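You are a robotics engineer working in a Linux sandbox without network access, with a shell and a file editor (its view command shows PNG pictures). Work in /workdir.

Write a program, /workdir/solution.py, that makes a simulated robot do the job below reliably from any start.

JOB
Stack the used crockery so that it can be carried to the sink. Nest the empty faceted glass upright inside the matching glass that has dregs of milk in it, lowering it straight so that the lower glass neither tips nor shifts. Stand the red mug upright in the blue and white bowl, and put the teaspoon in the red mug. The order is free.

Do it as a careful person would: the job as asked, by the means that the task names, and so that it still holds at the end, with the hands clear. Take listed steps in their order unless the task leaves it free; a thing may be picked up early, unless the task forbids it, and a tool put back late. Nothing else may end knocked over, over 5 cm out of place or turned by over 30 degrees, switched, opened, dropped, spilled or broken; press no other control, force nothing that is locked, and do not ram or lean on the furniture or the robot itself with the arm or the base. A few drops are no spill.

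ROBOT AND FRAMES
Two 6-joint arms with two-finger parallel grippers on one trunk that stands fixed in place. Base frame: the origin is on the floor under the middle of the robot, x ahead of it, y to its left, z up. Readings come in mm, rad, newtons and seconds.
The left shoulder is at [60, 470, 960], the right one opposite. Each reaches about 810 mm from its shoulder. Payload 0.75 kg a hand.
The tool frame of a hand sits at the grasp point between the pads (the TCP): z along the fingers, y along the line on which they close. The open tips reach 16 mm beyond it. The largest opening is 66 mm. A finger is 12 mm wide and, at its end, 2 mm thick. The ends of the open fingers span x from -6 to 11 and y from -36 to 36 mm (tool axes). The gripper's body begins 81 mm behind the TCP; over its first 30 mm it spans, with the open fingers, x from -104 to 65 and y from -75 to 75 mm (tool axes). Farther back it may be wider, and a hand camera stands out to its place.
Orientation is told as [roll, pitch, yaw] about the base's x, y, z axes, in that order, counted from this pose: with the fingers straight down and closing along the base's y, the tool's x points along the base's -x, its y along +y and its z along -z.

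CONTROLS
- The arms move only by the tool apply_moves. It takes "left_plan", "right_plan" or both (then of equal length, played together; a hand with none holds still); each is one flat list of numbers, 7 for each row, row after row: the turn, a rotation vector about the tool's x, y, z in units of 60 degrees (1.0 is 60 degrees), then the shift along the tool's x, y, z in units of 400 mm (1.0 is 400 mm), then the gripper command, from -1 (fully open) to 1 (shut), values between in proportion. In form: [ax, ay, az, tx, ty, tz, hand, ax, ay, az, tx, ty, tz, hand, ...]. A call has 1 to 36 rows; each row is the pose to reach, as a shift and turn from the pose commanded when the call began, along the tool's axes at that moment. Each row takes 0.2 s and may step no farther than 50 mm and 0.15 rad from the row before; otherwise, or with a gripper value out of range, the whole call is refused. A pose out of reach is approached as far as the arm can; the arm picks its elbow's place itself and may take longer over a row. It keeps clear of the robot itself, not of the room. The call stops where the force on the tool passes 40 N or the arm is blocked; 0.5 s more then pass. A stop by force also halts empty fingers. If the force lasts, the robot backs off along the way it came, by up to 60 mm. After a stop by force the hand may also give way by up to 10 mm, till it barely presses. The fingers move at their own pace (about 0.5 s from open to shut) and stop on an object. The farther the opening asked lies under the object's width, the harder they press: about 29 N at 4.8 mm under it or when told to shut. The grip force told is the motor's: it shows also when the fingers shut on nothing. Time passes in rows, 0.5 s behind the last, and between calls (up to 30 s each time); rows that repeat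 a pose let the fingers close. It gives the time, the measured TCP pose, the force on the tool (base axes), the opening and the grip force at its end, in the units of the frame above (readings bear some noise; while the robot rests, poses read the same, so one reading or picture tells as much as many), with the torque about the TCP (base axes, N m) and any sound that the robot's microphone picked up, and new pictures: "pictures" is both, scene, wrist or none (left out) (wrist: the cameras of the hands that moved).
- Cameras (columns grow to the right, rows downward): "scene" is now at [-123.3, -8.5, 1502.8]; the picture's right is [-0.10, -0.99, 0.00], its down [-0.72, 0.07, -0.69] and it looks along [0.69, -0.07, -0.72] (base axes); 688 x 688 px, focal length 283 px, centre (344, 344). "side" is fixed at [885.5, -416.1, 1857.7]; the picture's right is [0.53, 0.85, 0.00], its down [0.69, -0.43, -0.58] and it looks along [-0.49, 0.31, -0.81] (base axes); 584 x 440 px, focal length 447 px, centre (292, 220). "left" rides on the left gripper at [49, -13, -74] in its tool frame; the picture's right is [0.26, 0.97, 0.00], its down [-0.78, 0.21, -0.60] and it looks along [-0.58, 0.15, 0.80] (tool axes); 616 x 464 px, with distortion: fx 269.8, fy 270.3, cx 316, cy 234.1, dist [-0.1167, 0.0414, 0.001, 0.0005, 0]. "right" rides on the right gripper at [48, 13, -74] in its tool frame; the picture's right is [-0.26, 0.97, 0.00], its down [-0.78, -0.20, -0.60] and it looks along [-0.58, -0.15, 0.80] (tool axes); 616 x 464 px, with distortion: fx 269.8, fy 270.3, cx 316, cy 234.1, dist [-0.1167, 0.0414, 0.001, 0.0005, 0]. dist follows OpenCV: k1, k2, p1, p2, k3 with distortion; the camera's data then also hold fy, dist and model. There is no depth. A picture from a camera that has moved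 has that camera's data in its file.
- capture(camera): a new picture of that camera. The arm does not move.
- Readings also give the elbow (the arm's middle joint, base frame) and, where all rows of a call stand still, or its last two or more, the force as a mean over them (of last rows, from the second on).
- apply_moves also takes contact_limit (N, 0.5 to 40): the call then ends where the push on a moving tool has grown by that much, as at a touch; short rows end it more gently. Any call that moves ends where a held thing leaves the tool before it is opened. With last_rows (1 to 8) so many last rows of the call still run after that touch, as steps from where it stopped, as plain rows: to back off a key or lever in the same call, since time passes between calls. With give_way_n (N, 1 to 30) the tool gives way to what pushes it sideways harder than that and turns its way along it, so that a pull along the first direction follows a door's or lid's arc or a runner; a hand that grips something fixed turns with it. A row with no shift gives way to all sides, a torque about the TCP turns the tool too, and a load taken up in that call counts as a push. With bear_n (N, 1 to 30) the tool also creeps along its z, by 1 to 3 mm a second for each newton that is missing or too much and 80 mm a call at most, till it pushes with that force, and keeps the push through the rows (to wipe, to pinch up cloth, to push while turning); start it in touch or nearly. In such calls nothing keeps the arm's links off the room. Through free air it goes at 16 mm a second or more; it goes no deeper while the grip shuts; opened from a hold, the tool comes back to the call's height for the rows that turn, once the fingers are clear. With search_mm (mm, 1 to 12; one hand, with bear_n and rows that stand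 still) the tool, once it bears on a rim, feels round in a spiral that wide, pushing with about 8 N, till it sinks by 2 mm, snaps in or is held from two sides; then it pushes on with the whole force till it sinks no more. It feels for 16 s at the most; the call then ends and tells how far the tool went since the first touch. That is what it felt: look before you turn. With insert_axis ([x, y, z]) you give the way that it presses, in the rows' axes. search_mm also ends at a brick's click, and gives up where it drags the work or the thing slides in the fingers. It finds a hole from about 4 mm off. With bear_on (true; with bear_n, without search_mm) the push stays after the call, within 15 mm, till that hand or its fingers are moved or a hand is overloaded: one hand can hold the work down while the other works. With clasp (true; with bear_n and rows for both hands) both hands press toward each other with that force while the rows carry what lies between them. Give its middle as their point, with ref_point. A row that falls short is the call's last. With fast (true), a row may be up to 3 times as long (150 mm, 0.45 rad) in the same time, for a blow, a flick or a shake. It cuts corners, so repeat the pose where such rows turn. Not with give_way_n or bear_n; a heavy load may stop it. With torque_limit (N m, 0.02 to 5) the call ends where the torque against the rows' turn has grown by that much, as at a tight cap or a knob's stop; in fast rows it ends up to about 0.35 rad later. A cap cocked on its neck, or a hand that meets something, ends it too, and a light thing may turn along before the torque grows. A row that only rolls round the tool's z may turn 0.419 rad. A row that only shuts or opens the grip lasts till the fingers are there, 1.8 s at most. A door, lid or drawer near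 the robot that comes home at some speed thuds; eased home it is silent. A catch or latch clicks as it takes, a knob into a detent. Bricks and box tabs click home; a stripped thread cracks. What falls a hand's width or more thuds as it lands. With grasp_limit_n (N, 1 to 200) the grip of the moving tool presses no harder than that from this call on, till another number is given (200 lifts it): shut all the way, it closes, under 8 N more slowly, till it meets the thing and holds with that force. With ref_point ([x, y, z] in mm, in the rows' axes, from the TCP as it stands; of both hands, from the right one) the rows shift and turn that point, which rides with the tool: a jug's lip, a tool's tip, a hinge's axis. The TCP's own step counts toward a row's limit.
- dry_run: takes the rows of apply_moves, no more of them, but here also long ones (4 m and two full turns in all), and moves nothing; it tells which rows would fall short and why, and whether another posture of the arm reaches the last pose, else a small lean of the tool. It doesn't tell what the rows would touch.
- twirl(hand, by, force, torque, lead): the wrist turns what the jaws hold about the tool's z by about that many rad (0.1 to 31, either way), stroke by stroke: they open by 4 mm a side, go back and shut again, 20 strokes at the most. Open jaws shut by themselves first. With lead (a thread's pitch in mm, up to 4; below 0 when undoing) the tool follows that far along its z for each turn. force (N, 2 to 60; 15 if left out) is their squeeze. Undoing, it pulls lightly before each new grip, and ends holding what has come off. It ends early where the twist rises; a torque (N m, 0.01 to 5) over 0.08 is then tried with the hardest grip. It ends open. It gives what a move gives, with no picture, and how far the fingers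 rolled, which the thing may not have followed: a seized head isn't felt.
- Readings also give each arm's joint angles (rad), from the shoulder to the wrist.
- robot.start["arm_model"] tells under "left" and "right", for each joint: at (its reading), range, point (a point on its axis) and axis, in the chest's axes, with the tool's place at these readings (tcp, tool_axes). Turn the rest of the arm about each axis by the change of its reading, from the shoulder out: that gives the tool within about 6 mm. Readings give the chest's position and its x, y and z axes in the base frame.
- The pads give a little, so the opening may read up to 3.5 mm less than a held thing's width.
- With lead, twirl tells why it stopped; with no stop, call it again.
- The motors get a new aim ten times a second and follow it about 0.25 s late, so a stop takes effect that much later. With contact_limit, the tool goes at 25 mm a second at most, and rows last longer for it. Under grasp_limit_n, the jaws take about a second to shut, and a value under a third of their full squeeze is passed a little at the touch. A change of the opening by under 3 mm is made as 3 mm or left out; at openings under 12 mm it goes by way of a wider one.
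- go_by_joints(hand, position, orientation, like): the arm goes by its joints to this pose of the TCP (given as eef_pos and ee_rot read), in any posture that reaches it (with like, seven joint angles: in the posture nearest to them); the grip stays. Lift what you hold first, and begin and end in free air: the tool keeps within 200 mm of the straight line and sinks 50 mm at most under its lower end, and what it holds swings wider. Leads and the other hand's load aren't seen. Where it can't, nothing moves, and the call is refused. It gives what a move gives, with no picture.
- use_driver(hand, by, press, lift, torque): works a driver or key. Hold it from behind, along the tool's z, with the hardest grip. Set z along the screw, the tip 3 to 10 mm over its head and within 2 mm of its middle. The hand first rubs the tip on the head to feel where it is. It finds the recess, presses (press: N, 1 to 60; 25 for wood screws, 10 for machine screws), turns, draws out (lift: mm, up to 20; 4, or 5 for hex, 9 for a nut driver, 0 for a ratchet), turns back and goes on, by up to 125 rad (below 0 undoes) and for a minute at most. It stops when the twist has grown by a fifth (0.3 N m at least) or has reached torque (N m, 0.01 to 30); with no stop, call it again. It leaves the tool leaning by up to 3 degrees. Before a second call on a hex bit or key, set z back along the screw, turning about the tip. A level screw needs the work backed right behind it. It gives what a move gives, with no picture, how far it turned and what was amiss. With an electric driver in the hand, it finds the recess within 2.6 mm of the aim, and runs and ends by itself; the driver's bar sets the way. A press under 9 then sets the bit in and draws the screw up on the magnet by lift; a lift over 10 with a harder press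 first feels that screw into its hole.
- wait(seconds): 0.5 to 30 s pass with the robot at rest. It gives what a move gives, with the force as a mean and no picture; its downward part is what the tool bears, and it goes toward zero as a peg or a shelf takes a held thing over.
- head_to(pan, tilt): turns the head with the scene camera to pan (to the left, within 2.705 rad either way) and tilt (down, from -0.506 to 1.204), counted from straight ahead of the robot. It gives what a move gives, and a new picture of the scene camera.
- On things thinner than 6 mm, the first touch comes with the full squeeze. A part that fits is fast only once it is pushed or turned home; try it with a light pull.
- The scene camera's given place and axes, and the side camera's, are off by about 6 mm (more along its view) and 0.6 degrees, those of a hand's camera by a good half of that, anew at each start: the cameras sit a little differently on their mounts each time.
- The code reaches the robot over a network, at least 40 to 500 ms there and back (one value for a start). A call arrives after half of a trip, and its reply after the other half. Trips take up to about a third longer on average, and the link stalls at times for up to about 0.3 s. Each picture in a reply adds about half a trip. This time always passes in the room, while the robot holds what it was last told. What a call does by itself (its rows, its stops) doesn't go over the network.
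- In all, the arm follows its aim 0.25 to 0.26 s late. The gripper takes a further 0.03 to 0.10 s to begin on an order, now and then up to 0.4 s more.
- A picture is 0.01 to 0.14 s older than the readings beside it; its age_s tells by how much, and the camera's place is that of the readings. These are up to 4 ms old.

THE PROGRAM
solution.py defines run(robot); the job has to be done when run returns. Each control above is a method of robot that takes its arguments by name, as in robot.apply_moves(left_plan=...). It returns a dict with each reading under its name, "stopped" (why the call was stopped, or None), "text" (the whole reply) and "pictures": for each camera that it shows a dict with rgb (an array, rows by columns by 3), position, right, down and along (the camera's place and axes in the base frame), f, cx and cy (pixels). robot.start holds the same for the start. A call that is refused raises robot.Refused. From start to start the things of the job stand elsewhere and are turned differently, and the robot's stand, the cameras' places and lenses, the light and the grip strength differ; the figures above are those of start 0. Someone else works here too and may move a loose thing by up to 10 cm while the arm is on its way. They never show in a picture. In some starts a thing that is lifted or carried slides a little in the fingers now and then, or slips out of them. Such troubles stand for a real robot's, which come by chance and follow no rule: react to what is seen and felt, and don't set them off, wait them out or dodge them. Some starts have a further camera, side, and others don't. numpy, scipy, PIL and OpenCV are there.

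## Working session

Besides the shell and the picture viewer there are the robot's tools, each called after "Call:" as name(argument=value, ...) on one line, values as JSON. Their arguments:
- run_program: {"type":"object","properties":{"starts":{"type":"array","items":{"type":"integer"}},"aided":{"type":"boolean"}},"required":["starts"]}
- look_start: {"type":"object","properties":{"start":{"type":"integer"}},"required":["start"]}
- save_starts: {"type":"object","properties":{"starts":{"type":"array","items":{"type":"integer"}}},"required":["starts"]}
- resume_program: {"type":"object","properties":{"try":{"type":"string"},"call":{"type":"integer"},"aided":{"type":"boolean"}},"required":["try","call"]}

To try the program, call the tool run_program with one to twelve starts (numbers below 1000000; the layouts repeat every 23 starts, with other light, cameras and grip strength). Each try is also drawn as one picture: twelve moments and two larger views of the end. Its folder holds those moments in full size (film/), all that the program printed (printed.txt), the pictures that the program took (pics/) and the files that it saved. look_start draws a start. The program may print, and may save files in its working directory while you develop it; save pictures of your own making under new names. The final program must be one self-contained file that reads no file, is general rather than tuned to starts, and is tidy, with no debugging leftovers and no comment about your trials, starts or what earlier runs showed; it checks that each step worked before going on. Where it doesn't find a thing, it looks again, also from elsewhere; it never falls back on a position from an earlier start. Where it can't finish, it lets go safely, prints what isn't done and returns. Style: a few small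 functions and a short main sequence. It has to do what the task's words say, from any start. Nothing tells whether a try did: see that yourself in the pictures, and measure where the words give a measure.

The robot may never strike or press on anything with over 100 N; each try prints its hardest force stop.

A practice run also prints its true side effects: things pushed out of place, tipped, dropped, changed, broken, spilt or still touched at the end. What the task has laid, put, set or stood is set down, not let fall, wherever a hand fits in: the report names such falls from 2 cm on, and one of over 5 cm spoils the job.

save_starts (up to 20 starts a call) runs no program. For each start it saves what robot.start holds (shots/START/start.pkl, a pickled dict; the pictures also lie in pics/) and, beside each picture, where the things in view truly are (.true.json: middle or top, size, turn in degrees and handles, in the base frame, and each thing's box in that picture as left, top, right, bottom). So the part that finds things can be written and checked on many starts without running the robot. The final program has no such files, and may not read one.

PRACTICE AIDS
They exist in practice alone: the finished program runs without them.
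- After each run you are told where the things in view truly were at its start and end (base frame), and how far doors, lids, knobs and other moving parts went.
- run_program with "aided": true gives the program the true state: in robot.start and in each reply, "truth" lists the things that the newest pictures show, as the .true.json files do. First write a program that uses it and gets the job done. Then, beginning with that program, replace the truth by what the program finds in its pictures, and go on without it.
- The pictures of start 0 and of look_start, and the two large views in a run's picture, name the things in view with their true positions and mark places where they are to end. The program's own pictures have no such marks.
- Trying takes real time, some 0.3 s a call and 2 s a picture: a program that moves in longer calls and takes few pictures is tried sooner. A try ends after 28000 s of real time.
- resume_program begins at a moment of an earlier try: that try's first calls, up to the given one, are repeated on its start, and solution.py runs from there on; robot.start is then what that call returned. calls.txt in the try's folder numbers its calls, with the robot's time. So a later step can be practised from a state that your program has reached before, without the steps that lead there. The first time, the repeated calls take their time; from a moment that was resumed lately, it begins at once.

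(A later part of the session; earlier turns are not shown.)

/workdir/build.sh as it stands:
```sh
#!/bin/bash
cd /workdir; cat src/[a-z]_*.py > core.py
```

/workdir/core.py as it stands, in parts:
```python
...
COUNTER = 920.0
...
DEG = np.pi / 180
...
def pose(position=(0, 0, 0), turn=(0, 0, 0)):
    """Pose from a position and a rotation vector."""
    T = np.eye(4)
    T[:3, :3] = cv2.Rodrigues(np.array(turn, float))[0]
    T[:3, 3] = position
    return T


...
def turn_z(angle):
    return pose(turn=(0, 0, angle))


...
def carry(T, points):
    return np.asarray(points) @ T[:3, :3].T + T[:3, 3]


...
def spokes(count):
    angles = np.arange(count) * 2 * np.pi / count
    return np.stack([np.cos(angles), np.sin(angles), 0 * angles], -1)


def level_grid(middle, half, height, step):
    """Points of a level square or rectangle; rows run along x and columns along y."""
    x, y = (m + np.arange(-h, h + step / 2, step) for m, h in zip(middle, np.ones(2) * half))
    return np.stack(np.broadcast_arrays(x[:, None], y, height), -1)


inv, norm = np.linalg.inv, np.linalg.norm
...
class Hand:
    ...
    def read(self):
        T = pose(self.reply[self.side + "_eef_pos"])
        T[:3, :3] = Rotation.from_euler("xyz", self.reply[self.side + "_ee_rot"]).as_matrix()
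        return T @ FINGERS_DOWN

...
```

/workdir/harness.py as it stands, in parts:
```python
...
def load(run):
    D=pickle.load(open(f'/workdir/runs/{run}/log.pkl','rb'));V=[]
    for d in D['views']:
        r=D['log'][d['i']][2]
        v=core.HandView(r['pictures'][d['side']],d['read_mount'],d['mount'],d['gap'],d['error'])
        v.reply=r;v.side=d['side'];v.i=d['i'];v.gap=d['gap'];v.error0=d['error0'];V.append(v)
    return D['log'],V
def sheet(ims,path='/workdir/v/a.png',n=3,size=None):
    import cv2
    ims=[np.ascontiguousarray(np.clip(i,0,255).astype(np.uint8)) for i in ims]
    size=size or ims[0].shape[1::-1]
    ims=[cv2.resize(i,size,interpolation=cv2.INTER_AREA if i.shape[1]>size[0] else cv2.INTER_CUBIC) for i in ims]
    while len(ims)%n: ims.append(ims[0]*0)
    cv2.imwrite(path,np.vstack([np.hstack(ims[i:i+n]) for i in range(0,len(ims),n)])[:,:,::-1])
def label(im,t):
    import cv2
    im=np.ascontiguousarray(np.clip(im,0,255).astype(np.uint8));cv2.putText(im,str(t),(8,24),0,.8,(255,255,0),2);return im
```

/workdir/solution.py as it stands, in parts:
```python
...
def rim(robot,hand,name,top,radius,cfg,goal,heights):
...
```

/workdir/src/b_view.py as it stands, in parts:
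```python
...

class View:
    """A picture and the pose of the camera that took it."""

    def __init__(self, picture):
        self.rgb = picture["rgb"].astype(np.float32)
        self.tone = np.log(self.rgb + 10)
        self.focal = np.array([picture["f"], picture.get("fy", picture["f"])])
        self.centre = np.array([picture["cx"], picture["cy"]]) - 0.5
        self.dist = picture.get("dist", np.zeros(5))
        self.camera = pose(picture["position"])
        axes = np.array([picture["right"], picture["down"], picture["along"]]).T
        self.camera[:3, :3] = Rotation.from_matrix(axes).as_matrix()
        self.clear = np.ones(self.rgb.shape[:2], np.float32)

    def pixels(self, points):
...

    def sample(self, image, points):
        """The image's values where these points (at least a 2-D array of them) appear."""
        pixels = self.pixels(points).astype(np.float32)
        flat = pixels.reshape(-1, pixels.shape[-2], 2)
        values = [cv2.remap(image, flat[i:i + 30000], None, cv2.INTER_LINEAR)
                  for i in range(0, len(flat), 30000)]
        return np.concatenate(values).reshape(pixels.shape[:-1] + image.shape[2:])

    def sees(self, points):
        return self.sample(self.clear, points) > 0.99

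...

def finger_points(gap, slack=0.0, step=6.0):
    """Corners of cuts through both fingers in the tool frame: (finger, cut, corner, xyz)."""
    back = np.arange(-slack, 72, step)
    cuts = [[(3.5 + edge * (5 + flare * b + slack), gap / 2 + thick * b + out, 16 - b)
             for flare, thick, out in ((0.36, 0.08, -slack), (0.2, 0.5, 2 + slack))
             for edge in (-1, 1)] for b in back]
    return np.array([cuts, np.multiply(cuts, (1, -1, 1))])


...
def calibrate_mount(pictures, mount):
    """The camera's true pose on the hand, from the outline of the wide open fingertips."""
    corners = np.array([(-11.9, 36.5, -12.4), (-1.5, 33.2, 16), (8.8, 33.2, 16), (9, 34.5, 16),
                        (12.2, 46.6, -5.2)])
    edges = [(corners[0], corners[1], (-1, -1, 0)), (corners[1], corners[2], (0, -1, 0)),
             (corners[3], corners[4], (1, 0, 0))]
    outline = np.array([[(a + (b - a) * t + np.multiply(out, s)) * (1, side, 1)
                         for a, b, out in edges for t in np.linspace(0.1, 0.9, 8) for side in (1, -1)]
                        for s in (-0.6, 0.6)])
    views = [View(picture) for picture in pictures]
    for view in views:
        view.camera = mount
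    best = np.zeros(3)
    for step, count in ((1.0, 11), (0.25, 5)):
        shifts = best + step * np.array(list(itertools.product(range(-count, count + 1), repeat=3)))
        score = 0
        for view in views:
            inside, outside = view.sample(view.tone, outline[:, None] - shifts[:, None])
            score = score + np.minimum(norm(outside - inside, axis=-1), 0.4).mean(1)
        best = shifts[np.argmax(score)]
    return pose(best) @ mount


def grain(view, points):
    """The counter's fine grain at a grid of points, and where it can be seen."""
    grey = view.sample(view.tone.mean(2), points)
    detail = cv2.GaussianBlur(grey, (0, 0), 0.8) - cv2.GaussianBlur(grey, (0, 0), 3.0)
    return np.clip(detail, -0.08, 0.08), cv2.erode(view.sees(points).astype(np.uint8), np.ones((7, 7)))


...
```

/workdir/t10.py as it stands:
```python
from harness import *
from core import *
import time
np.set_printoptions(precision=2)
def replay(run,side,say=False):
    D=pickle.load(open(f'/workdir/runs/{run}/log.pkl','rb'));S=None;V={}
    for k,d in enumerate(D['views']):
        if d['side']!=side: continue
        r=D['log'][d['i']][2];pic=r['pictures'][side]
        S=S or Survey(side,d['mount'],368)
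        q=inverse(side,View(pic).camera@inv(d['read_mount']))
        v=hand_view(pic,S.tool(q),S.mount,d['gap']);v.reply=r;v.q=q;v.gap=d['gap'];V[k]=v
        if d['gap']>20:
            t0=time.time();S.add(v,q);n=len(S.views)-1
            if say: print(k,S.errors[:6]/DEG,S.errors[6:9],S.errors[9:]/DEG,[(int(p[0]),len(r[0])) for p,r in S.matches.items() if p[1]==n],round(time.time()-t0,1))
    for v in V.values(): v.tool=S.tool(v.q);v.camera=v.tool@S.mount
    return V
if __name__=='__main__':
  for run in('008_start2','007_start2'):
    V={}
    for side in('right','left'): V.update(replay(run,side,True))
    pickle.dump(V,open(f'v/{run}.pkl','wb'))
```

View /workdir/v/a.png

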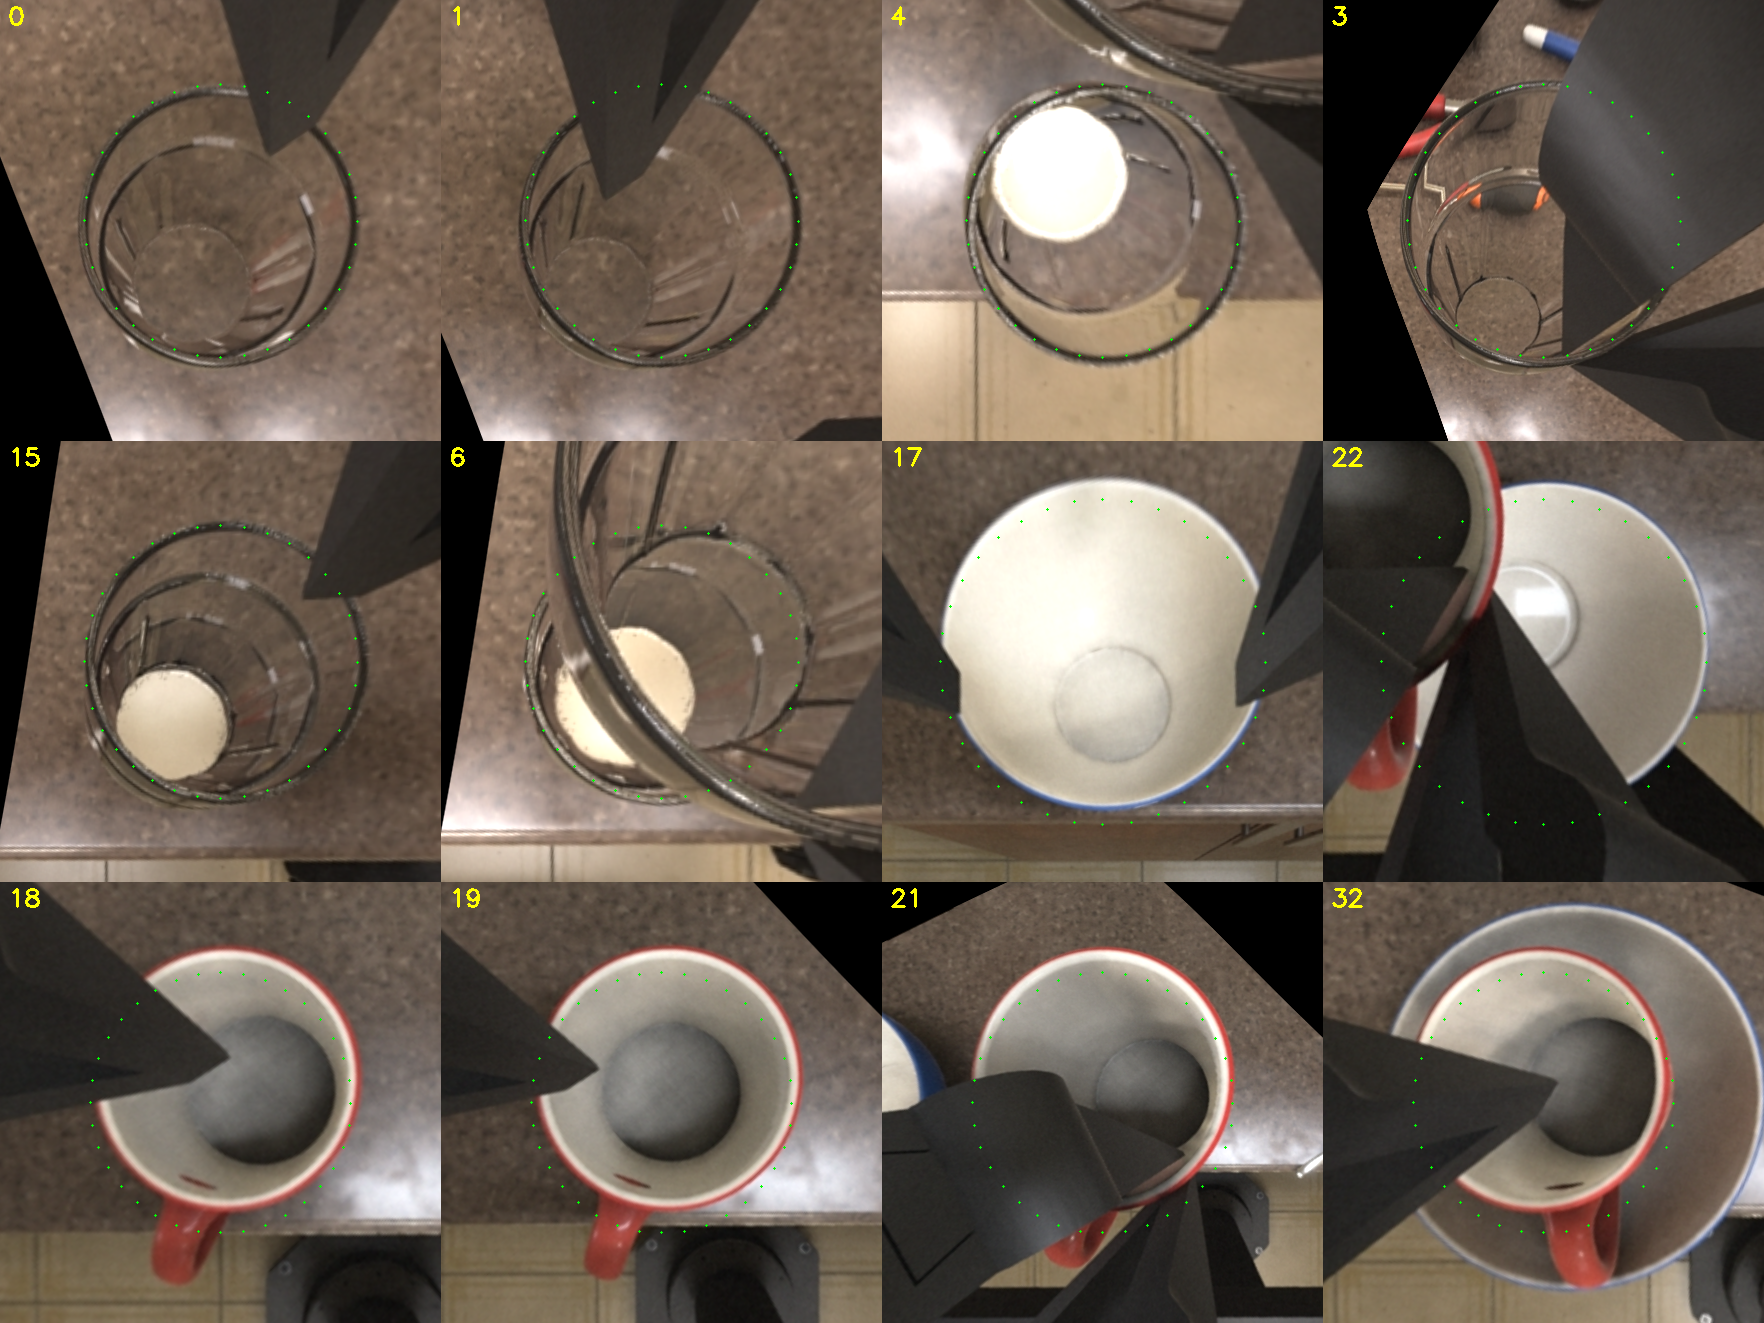

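```bash
cd /workdir && python - <<'E'
s=open('src/b_view.py').read()
s=s.replace('''    """A picture and the pose of the camera that took it."""
''','''    """A picture, as logarithms of its colours with nan where it is masked, and its camera."""
''')
s=s.replace('''        self.rgb = picture["rgb"].astype(np.float32)
        self.tone = np.log(self.rgb + 10)
''','''        self.tone = np.log(picture["rgb"].astype(np.float32) + 10)
''')
s=s.replace('''        self.clear = np.ones(self.rgb.shape[:2], np.float32)
''','')
a=s.index('    def sample');b=s.index('def finger_points')
s=s[:a]+'''    def sample(self, points, mix=GREY):
        """This mix of the colours where the points appear."""
        pixels = self.pixels(points).astype(np.float32)
        flat = np.resize(pixels, (pixels.size // 2000 + 1, 1000, 2))
        values = cv2.remap(self.tone @ np.float32(mix), flat, None, cv2.INTER_LINEAR, borderValue=np.nan)
        return values.ravel()[:pixels.size // 2].reshape(pixels.shape[:-1])

    def pixel_size(self, point):
        return norm(point - self.camera[:3, 3]) / self.focal[0]

    def hide(self, points):
        """Mask what lies within the outline of these points."""
        cv2.fillConvexPoly(self.tone, cv2.convexHull(self.pixels(points).astype(np.int32)), (np.nan,) * 3)


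'''+s[b:]
s=s.replace('''class View:''','''GREY = (1 / 3, 1 / 3, 1 / 3)


class View:''')
s=s.replace('''            inside, outside = view.sample(view.tone, outline[:, None] - shifts[:, None])
            score = score + np.minimum(norm(outside - inside, axis=-1), 0.4).mean(1)
''','''            steps = [np.subtract(*view.sample(outline[:, None] - shifts[:, None], mix)) for mix in np.eye(3)]
            score = score + np.minimum(np.nan_to_num(norm(steps, axis=0)), 0.4).mean(1)
''')
s=s.replace('''    grey = view.sample(view.tone.mean(2), points)
''','''    grey = view.sample(points)
    seen = cv2.erode(np.isfinite(grey).astype(np.uint8), np.ones((7, 7)))
    grey = np.nan_to_num(grey, nan=4.5)
''').replace("cv2.erode(view.sees(points).astype(np.uint8), np.ones((7, 7)))","seen")
open('src/b_view.py','w').write(s)
E
cat > src/c_find.py <<'E'


# ---------------------------------------------------------------- finding things

@dataclass(frozen=True)
class Ring:
    """A circle that shows on a vessel: a dark line, or the end of its white inside."""
    radius: float
    mix: tuple
    clear: float
    line: bool = False

    def contrast(self, view, points, outward):
        """How the circle stands out at these points, with 1 for clearly and nan for hidden."""
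        pixel = view.pixel_size(points.reshape(-1, 3).mean(0))
        width = max(3.0, 1.6 * pixel) if self.line else max(1.2, 1.2 * pixel)
        inner, on, outer = view.sample(np.array([points + s * width * outward for s in (-1, 0, 1)]), self.mix)
        return (np.minimum(inner, outer) - on if self.line else inner - outer) / self.clear

    def score(self, view, rims):
        """The share of the circle that stands out, for each of these poses of it."""
        total = seen = 0
        for spoke in spokes(36):
            outward = rims[..., :3, :3] @ spoke
            contrast = self.contrast(view, rims[..., :3, 3] + self.radius * outward, outward)
            total, seen = total + np.nan_to_num(np.clip(contrast, -0.3, 1)), seen + np.isfinite(contrast)
        return total / np.maximum(seen, 18)

    def fit(self, view, rim, doubt):
        """The pose near rim that fits best, given how far each of its six parts may be off,
        and the share of the circle's visible part that agrees with it."""
        rays, change = spokes(90), np.zeros(6)
        pixel = view.pixel_size(rim[:3, 3])
        for reach in (4, 2, 1.5):
            T = rim @ pose(change[:3], change[3:])
            offsets = np.linspace(-1, 1, 33) * reach * max(1, pixel)
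            points = carry(T, rays[:, None] * (self.radius + offsets[:, None]))
            contrast = cv2.GaussianBlur(self.contrast(view, points, rays[:, None] @ T[:3, :3].T), (9, 1), 0)
            seen = np.isfinite(contrast).all(1)
            peak = np.nan_to_num(contrast).argmax(1)
            found = seen & (np.nan_to_num(contrast).max(1) > 0.4) & (peak > 0) & (peak < 32)
            if found.sum() < 12:
                return rim, 0.0
            sights = points[found, peak[found]] - view.camera[:3, 3]

            def misfit(share):
                back = inv(rim @ pose(*(share * doubt).reshape(2, 3)))
                eye, lines = carry(back, view.camera[:3, 3]), sights @ back[:3, :3].T
                return np.r_[(norm(eye - lines * eye[2] / lines[:, 2:], axis=1) - self.radius) / max(pixel, 0.5),
                             share]

            result = least_squares(misfit, change / doubt, loss="soft_l1")
            change = result.x * doubt
        return rim @ pose(change[:3], change[3:]), (abs(result.fun[:-6]) < 1.5).sum() / max(seen.sum(), 30)


def poses_at(points):
    poses = np.tile(np.eye(4), points.shape[:-1] + (1, 1))
    poses[..., :3, 3] = points
    return poses


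GLASS_RIM = Ring(41.2, GREY, 0.2, line=True)
MILK = Ring(27.0, GREY, 0.5)
MUG_RIM = Ring(37.3, (0, 0.5, 0.5), 0.5)
BOWL_RIM = Ring(73.0, (1, 0, 0), 0.5)
E
./build.sh; cat > t12.py <<'E'
from harness import *
from core import *
import json,glob,time
def centre(t):
    c=np.array(t['centre'],float)
    if t['name']=='mug': c[:2]-=19*np.array([np.cos(t['yaw']*DEG),np.sin(t['yaw']*DEG)])
    c[2]+=t['size'][2]/2;return c
def truth(s):
    th={}
    for f in glob.glob(f'shots/{s}/pics/*.true.json'):
        for t in json.load(open(f))['things']:
            if 'centre' in t: th[(t['name'],tuple(t['centre']))]=t
    g=lambda n:sorted([t for k,t in th.items() if k[0]==n],key=lambda t:-t['centre'][1])
    return dict(bowl=g('cereal bowl')[0],mug=g('mug')[0],glass=g('faceted glass')[0],milk=g('faceted glass')[1],spoon=g('teaspoon')[0])
if __name__=='__main__':
  for s in range(int(sys.argv[1]),int(sys.argv[2])):
    d=pickle.load(open(f'shots/{s}/start.pkl','rb'));v=View(d['pictures']['scene']);T=truth(s);t0=time.time()
    P=level_grid((320,0),(180,300),COUNTER-38,3);prof=np.nanmedian(v.sample(P,(0,.5,.5)),axis=1);edge=P[(prof[2:]-prof[:-2]).argmax()+1,0,0]
    out=[]
    for n,R,z in(('bowl',BOWL_RIM,988),('mug',MUG_RIM,1015),('milk',MILK,937),('glass',GLASS_RIM,1010)):
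        P=level_grid((edge+170,0),(160,600),z,2.5);sc=R.score(v,poses_at(P))
        c=centre(T[n]);near=norm(P[...,:2]-c[:2],axis=-1)<35
        far=~near
        if n=='glass': far&=norm(P[...,:2]-centre(T['milk'])[:2],axis=-1)>60
        k=np.unravel_index(np.where(near,sc,0).argmax(),sc.shape);j=np.unravel_index(np.where(far,sc,0).argmax(),sc.shape)
        out.append(f'{n} {sc[k]:.2f}/{sc[j]:.2f} {(P[k]-c)[:2].round().astype(int)}'+('!!' if sc[j]>sc[k] else ''))
    print(s,edge,' | '.join(out),round(time.time()-t0,1))
E
python t12.py 0 40
```

```text
0 386.0 bowl 0.99/0.48 [8 4] | mug 0.52/0.65 [17  7]!! | milk 0.93/0.47 [10  0] | glass 0.23/0.17 [9 4] 1.8
1 236.0 bowl 1.00/0.31 [20 -6] | mug 0.77/0.76 [ 16 -11] | milk 0.83/0.43 [-10  -5] | glass 0.67/0.33 [  6 -10] 1.8
2 377.0 bowl 1.00/0.27 [-2 -8] | mug 0.91/0.67 [-5 -5] | milk 0.77/0.37 [-10  12] | glass 0.46/0.22 [-6  0] 1.5
3 323.0 bowl 0.99/0.29 [-12  -4] | mug 0.95/0.80 [-7 -4] | milk 0.88/0.41 [-5  0] | glass 0.59/0.33 [-7 -4] 1.9
4 281.0 bowl 1.00/0.29 [ 3 -2] | mug 0.55/0.74 [ 5 -6]!! | milk 0.72/0.33 [  0 -10] | glass 0.91/0.38 [ 6 -8] 1.9
5 389.0 bowl 0.75/0.27 [14  5] | mug 0.54/0.66 [20  5]!! | milk 0.80/0.44 [13 -6] | glass 0.50/0.22 [12 -4] 2.0
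6 323.0 bowl 1.00/0.26 [-9 -6] | mug 0.87/0.69 [-8 -6] | milk 0.79/0.37 [-8  0] | glass 0.57/0.20 [-10  -2] 1.8
7 386.0 bowl 1.00/0.38 [11 -8] | mug 0.75/0.47 [ 12 -13] | milk 0.84/0.43 [ -2 -12] | glass 0.17/0.25 [-20  -2]!! 1.9
8 287.0 bowl 0.75/0.26 [16  4] | mug 0.49/0.40 [21  0] | milk 0.80/0.58 [ 14 -16] | glass 0.17/0.24 [16 -7]!! 1.6
9 326.0 bowl 0.97/0.30 [ 0 16] | mug 0.86/0.78 [-3 12] | milk 0.79/0.35 [-8 20] | glass 0.69/0.41 [-6 15] 1.8
10 278.0 bowl 0.95/0.27 [0 4] | mug 0.57/0.55 [ 4 -2] | milk 0.82/0.42 [ 7 -7] | glass 0.37/0.19 [ 4 -2] 1.6
11 335.0 bowl 0.96/0.24 [8 2] | mug 0.52/0.72 [ 8 -1]!! | milk 0.81/0.35 [ 7 -1] | glass 0.79/0.14 [6 0] 1.5
12 326.0 bowl 1.00/0.30 [-10  -8] | mug 0.89/0.72 [-5 -7] | milk 0.82/0.40 [ 1 -6] | glass 0.77/0.18 [-4 -4] 1.8
13 329.0 bowl 1.00/0.26 [-7 12] | mug 0.91/0.67 [-4 14] | milk 0.81/0.39 [ 4 14] | glass 0.67/0.23 [ 2 14] 1.6
14 329.0 bowl 1.00/0.29 [0 3] | mug 0.80/0.75 [0 2] | milk 0.79/0.39 [-6  4] | glass 0.81/0.39 [0 2] 1.8
15 386.0 bowl 1.00/0.50 [4 2] | mug 0.68/0.73 [8 3]!! | milk 0.94/0.48 [15 -2] | glass 0.17/0.17 [-18  14]!! 1.8
16 338.0 bowl 1.00/0.27 [ 3 -1] | mug 0.96/0.67 [6 1] | milk 0.89/0.40 [12  3] | glass 0.54/0.23 [8 2] 2.0
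17 329.0 bowl 1.00/0.35 [-4  3] | mug 0.97/0.71 [-2  4] | milk 0.87/0.48 [5 7] | glass 0.45/0.31 [0 8] 1.5
18 272.0 bowl 0.80/0.32 [8 4] | mug 0.59/0.65 [-1 -7]!! | milk 0.79/0.39 [-24  -2] | glass 0.39/0.22 [-6 -8] 2.0
19 389.0 bowl 0.74/0.34 [11  7] | mug 0.51/0.68 [9 3]!! | milk 0.77/0.43 [ 17 -10] | glass 0.46/0.28 [13 -3] 1.6
20 278.0 bowl 0.98/0.37 [ -2 -10] | mug 0.67/0.62 [  2 -12] | milk 0.81/0.46 [  4 -23] | glass 0.76/0.25 [  2 -16] 1.6
21 380.0 bowl 0.83/0.28 [0 7] | mug 0.53/0.60 [-1  0]!! | milk 0.72/0.60 [-8  4] | glass 0.60/0.21 [0 2] 1.6
22 263.0 bowl 1.00/0.31 [-18 -10] | mug 1.00/0.58 [-23  -4] | milk 0.97/0.39 [-18   0] | glass 0.44/0.23 [-19  -1] 1.9
23 383.0 bowl 1.00/0.35 [ 8 -6] | mug 0.77/0.71 [ 6 -8] | milk 0.87/0.41 [ -3 -13] | glass 0.61/0.28 [  1 -10] 1.9
24 224.0 bowl 0.74/0.27 [ 2 24] | mug 0.61/0.71 [ 4 16]!! | milk 0.82/0.42 [0 8] | glass 0.65/0.14 [-1 12] 1.5
25 395.0 bowl 0.97/0.31 [9 0] | mug 0.59/0.64 [13  0]!! | milk 0.79/0.57 [ 20 -16] | glass 0.50/0.19 [20 -7] 2.0
26 344.0 bowl 0.96/0.30 [19 -2] | mug 0.55/0.78 [19 -6]!! | milk 0.92/0.38 [16 -6] | glass 0.72/0.26 [14 -6] 1.6
27 269.0 bowl 1.00/0.27 [-9 -9] | mug 0.84/0.67 [-9 -8] | milk 0.82/0.40 [-19  -4] | glass 0.58/0.19 [-12  -8] 1.7
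28 377.0 bowl 0.94/0.26 [0 2] | mug 0.71/0.69 [3 0] | milk 0.88/0.46 [ 4 -4] | glass 0.53/0.13 [ 2 -2] 2.0
29 317.0 bowl 1.00/0.24 [-12  -4] | mug 0.88/0.67 [-14  -4] | milk 0.80/0.39 [-12   4] | glass 0.30/0.17 [-14   0] 1.9
30 377.0 bowl 1.00/0.31 [ -3 -16] | mug 0.78/0.59 [ -2 -13] | milk 0.84/0.41 [ -1 -14] | glass 0.22/0.30 [-31  -4]!! 2.0
31 269.0 bowl 1.00/0.28 [-14  -6] | mug 0.84/0.69 [-12  -2] | milk 0.83/0.34 [-9  2] | glass 0.28/0.29 [-9  0]!! 1.9
32 326.0 bowl 0.82/0.29 [0 6] | mug 0.50/0.62 [12  0]!! | milk 0.82/0.37 [-2 -3] | glass 0.69/0.30 [ 2 -2] 1.5
33 278.0 bowl 1.00/0.28 [0 1] | mug 0.79/0.75 [-1 -2] | milk 0.87/0.38 [-3  3] | glass 0.40/0.22 [-4 -2] 1.8
34 344.0 bowl 0.81/0.25 [18  7] | mug 0.52/0.57 [25  4]!! | milk 0.70/0.34 [ 14 -11] | glass 0.78/0.23 [14 -6] 1.8
35 341.0 bowl 0.98/0.29 [13  4] | mug 0.74/0.73 [15  1] | milk 0.82/0.40 [14 -6] | glass 0.93/0.18 [12 -2] 1.9
36 341.0 bowl 0.68/0.26 [12  2] | mug 0.54/0.65 [14 -6]!! | milk 0.74/0.52 [12 -6] | glass 0.76/0.15 [11 -6] 1.7
37 329.0 bowl 0.79/0.32 [ 2 10] | mug 0.52/0.67 [ 0 10]!! | milk 0.82/0.51 [-14  12] | glass 0.81/0.14 [-2  9] 2.1
38 377.0 bowl 1.00/0.29 [-3  2] | mug 0.95/0.62 [-6  5] | milk 0.89/0.39 [-6 11] | glass 0.31/0.21 [-4  8] 1.6
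39 314.0 bowl 1.00/0.30 [-16   4] | mug 0.84/0.55 [-15   3] | milk 0.86/0.38 [-16   6] | glass 0.45/0.22 [-16   4] 2.0
```

```bash
cd /workdir && sed -i 's/v.reply=r;/v.reply=r;v.rgb=pic["rgb"];/' t10.py && python t10.py >/dev/null && cat >> harness.py <<'E'
def ortho(v,P):
    o=np.stack([v.sample(P,m) for m in np.eye(3)],-1);return np.nan_to_num(np.exp(o)-10)
def centre(t):
    c=np.array(t['centre'],float)
    if t['name']=='mug': c[:2]-=19*np.array([np.cos(t['yaw']*core.DEG),np.sin(t['yaw']*core.DEG)])
    c[2]+=t['size'][2]/2;return c
E
cat > t11.py <<'E'
from harness import *
from core import *
from t12 import truth
V=pickle.load(open('v/008_start2.pkl','rb'))
ims=[]
def cut(v,t,k,dx=0):
    S=pose([t['centre'][0]+dx,t['centre'][1],924])@turn_z(t['yaw']*DEG)
    o=ortho(v,carry(S,level_grid((0,0),(92,36),0,.3)))*1.3
    o=np.ascontiguousarray(o.transpose(1,0,2))
    for x in range(-70,71,10): cv2.circle(o,(int((x+92)/.3),5),2,(0,255,0),-1)
    for y in range(-30,31,10): cv2.circle(o,(5,int((y+36)/.3)),2,(0,255,0),-1)
    ims.append(label(o,k))
for k in (18,19,33,34,35,39):
    v=V[k];t=[t for t in v.reply['truth'] if t['name']=='teaspoon'];print(t)
    if t: cut(v,t[0],k,7)
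for s in range(12):
    cut(View(pickle.load(open(f'shots/{s}/start.pkl','rb'))['pictures']['scene']),truth(s)['spoon'],f's{s}')
sheet(ims,n=3)
E
python t11.py | cut -c1-400
```

```text
[{'name': 'teaspoon', 'centre': [409.0, -57.0, 927.0], 'size': [140.0, 29.0, 14.0], 'yaw': -55.0, 'tilt': 0, 'foot_top_z': [920.0, 934.0], 'handles': [[398.0, -41.0, 927.0]]}]
[{'name': 'teaspoon', 'centre': [409.0, -57.0, 927.0], 'size': [140.0, 29.0, 14.0], 'yaw': -55.0, 'tilt': 0, 'foot_top_z': [920.0, 934.0], 'handles': [[398.0, -41.0, 927.0]]}]
[{'name': 'teaspoon', 'centre': [409.0, -57.0, 927.0], 'size': [140.0, 29.0, 14.0], 'yaw': -55.0, 'tilt': 0, 'foot_top_z': [920.0, 934.0], 'handles': [[398.0, -41.0, 927.0]]}]
[{'name': 'teaspoon', 'centre': [409.0, -57.0, 927.0], 'size': [140.0, 29.0, 14.0], 'yaw': -55.0, 'tilt': 0, 'foot_top_z': [920.0, 934.0], 'handles': [[398.0, -41.0, 927.0]]}]
[{'name': 'teaspoon', 'centre': [409.0, -57.0, 927.0], 'size': [140.0, 29.0, 14.0], 'yaw': -55.0, 'tilt': 0, 'foot_top_z': [920.0, 934.0], 'handles': [[398.0, -41.0, 927.0]]}]
[{'name': 'teaspoon', 'centre': [414.0, -54.0, 927.0], 'size': [140.0, 29.0, 14.0], 'yaw': -53.0, 'tilt': 0, 'foot_top_z': [920.0, 934.0], 'handles': [[402.0, -39.0, 927.0]]}]
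```

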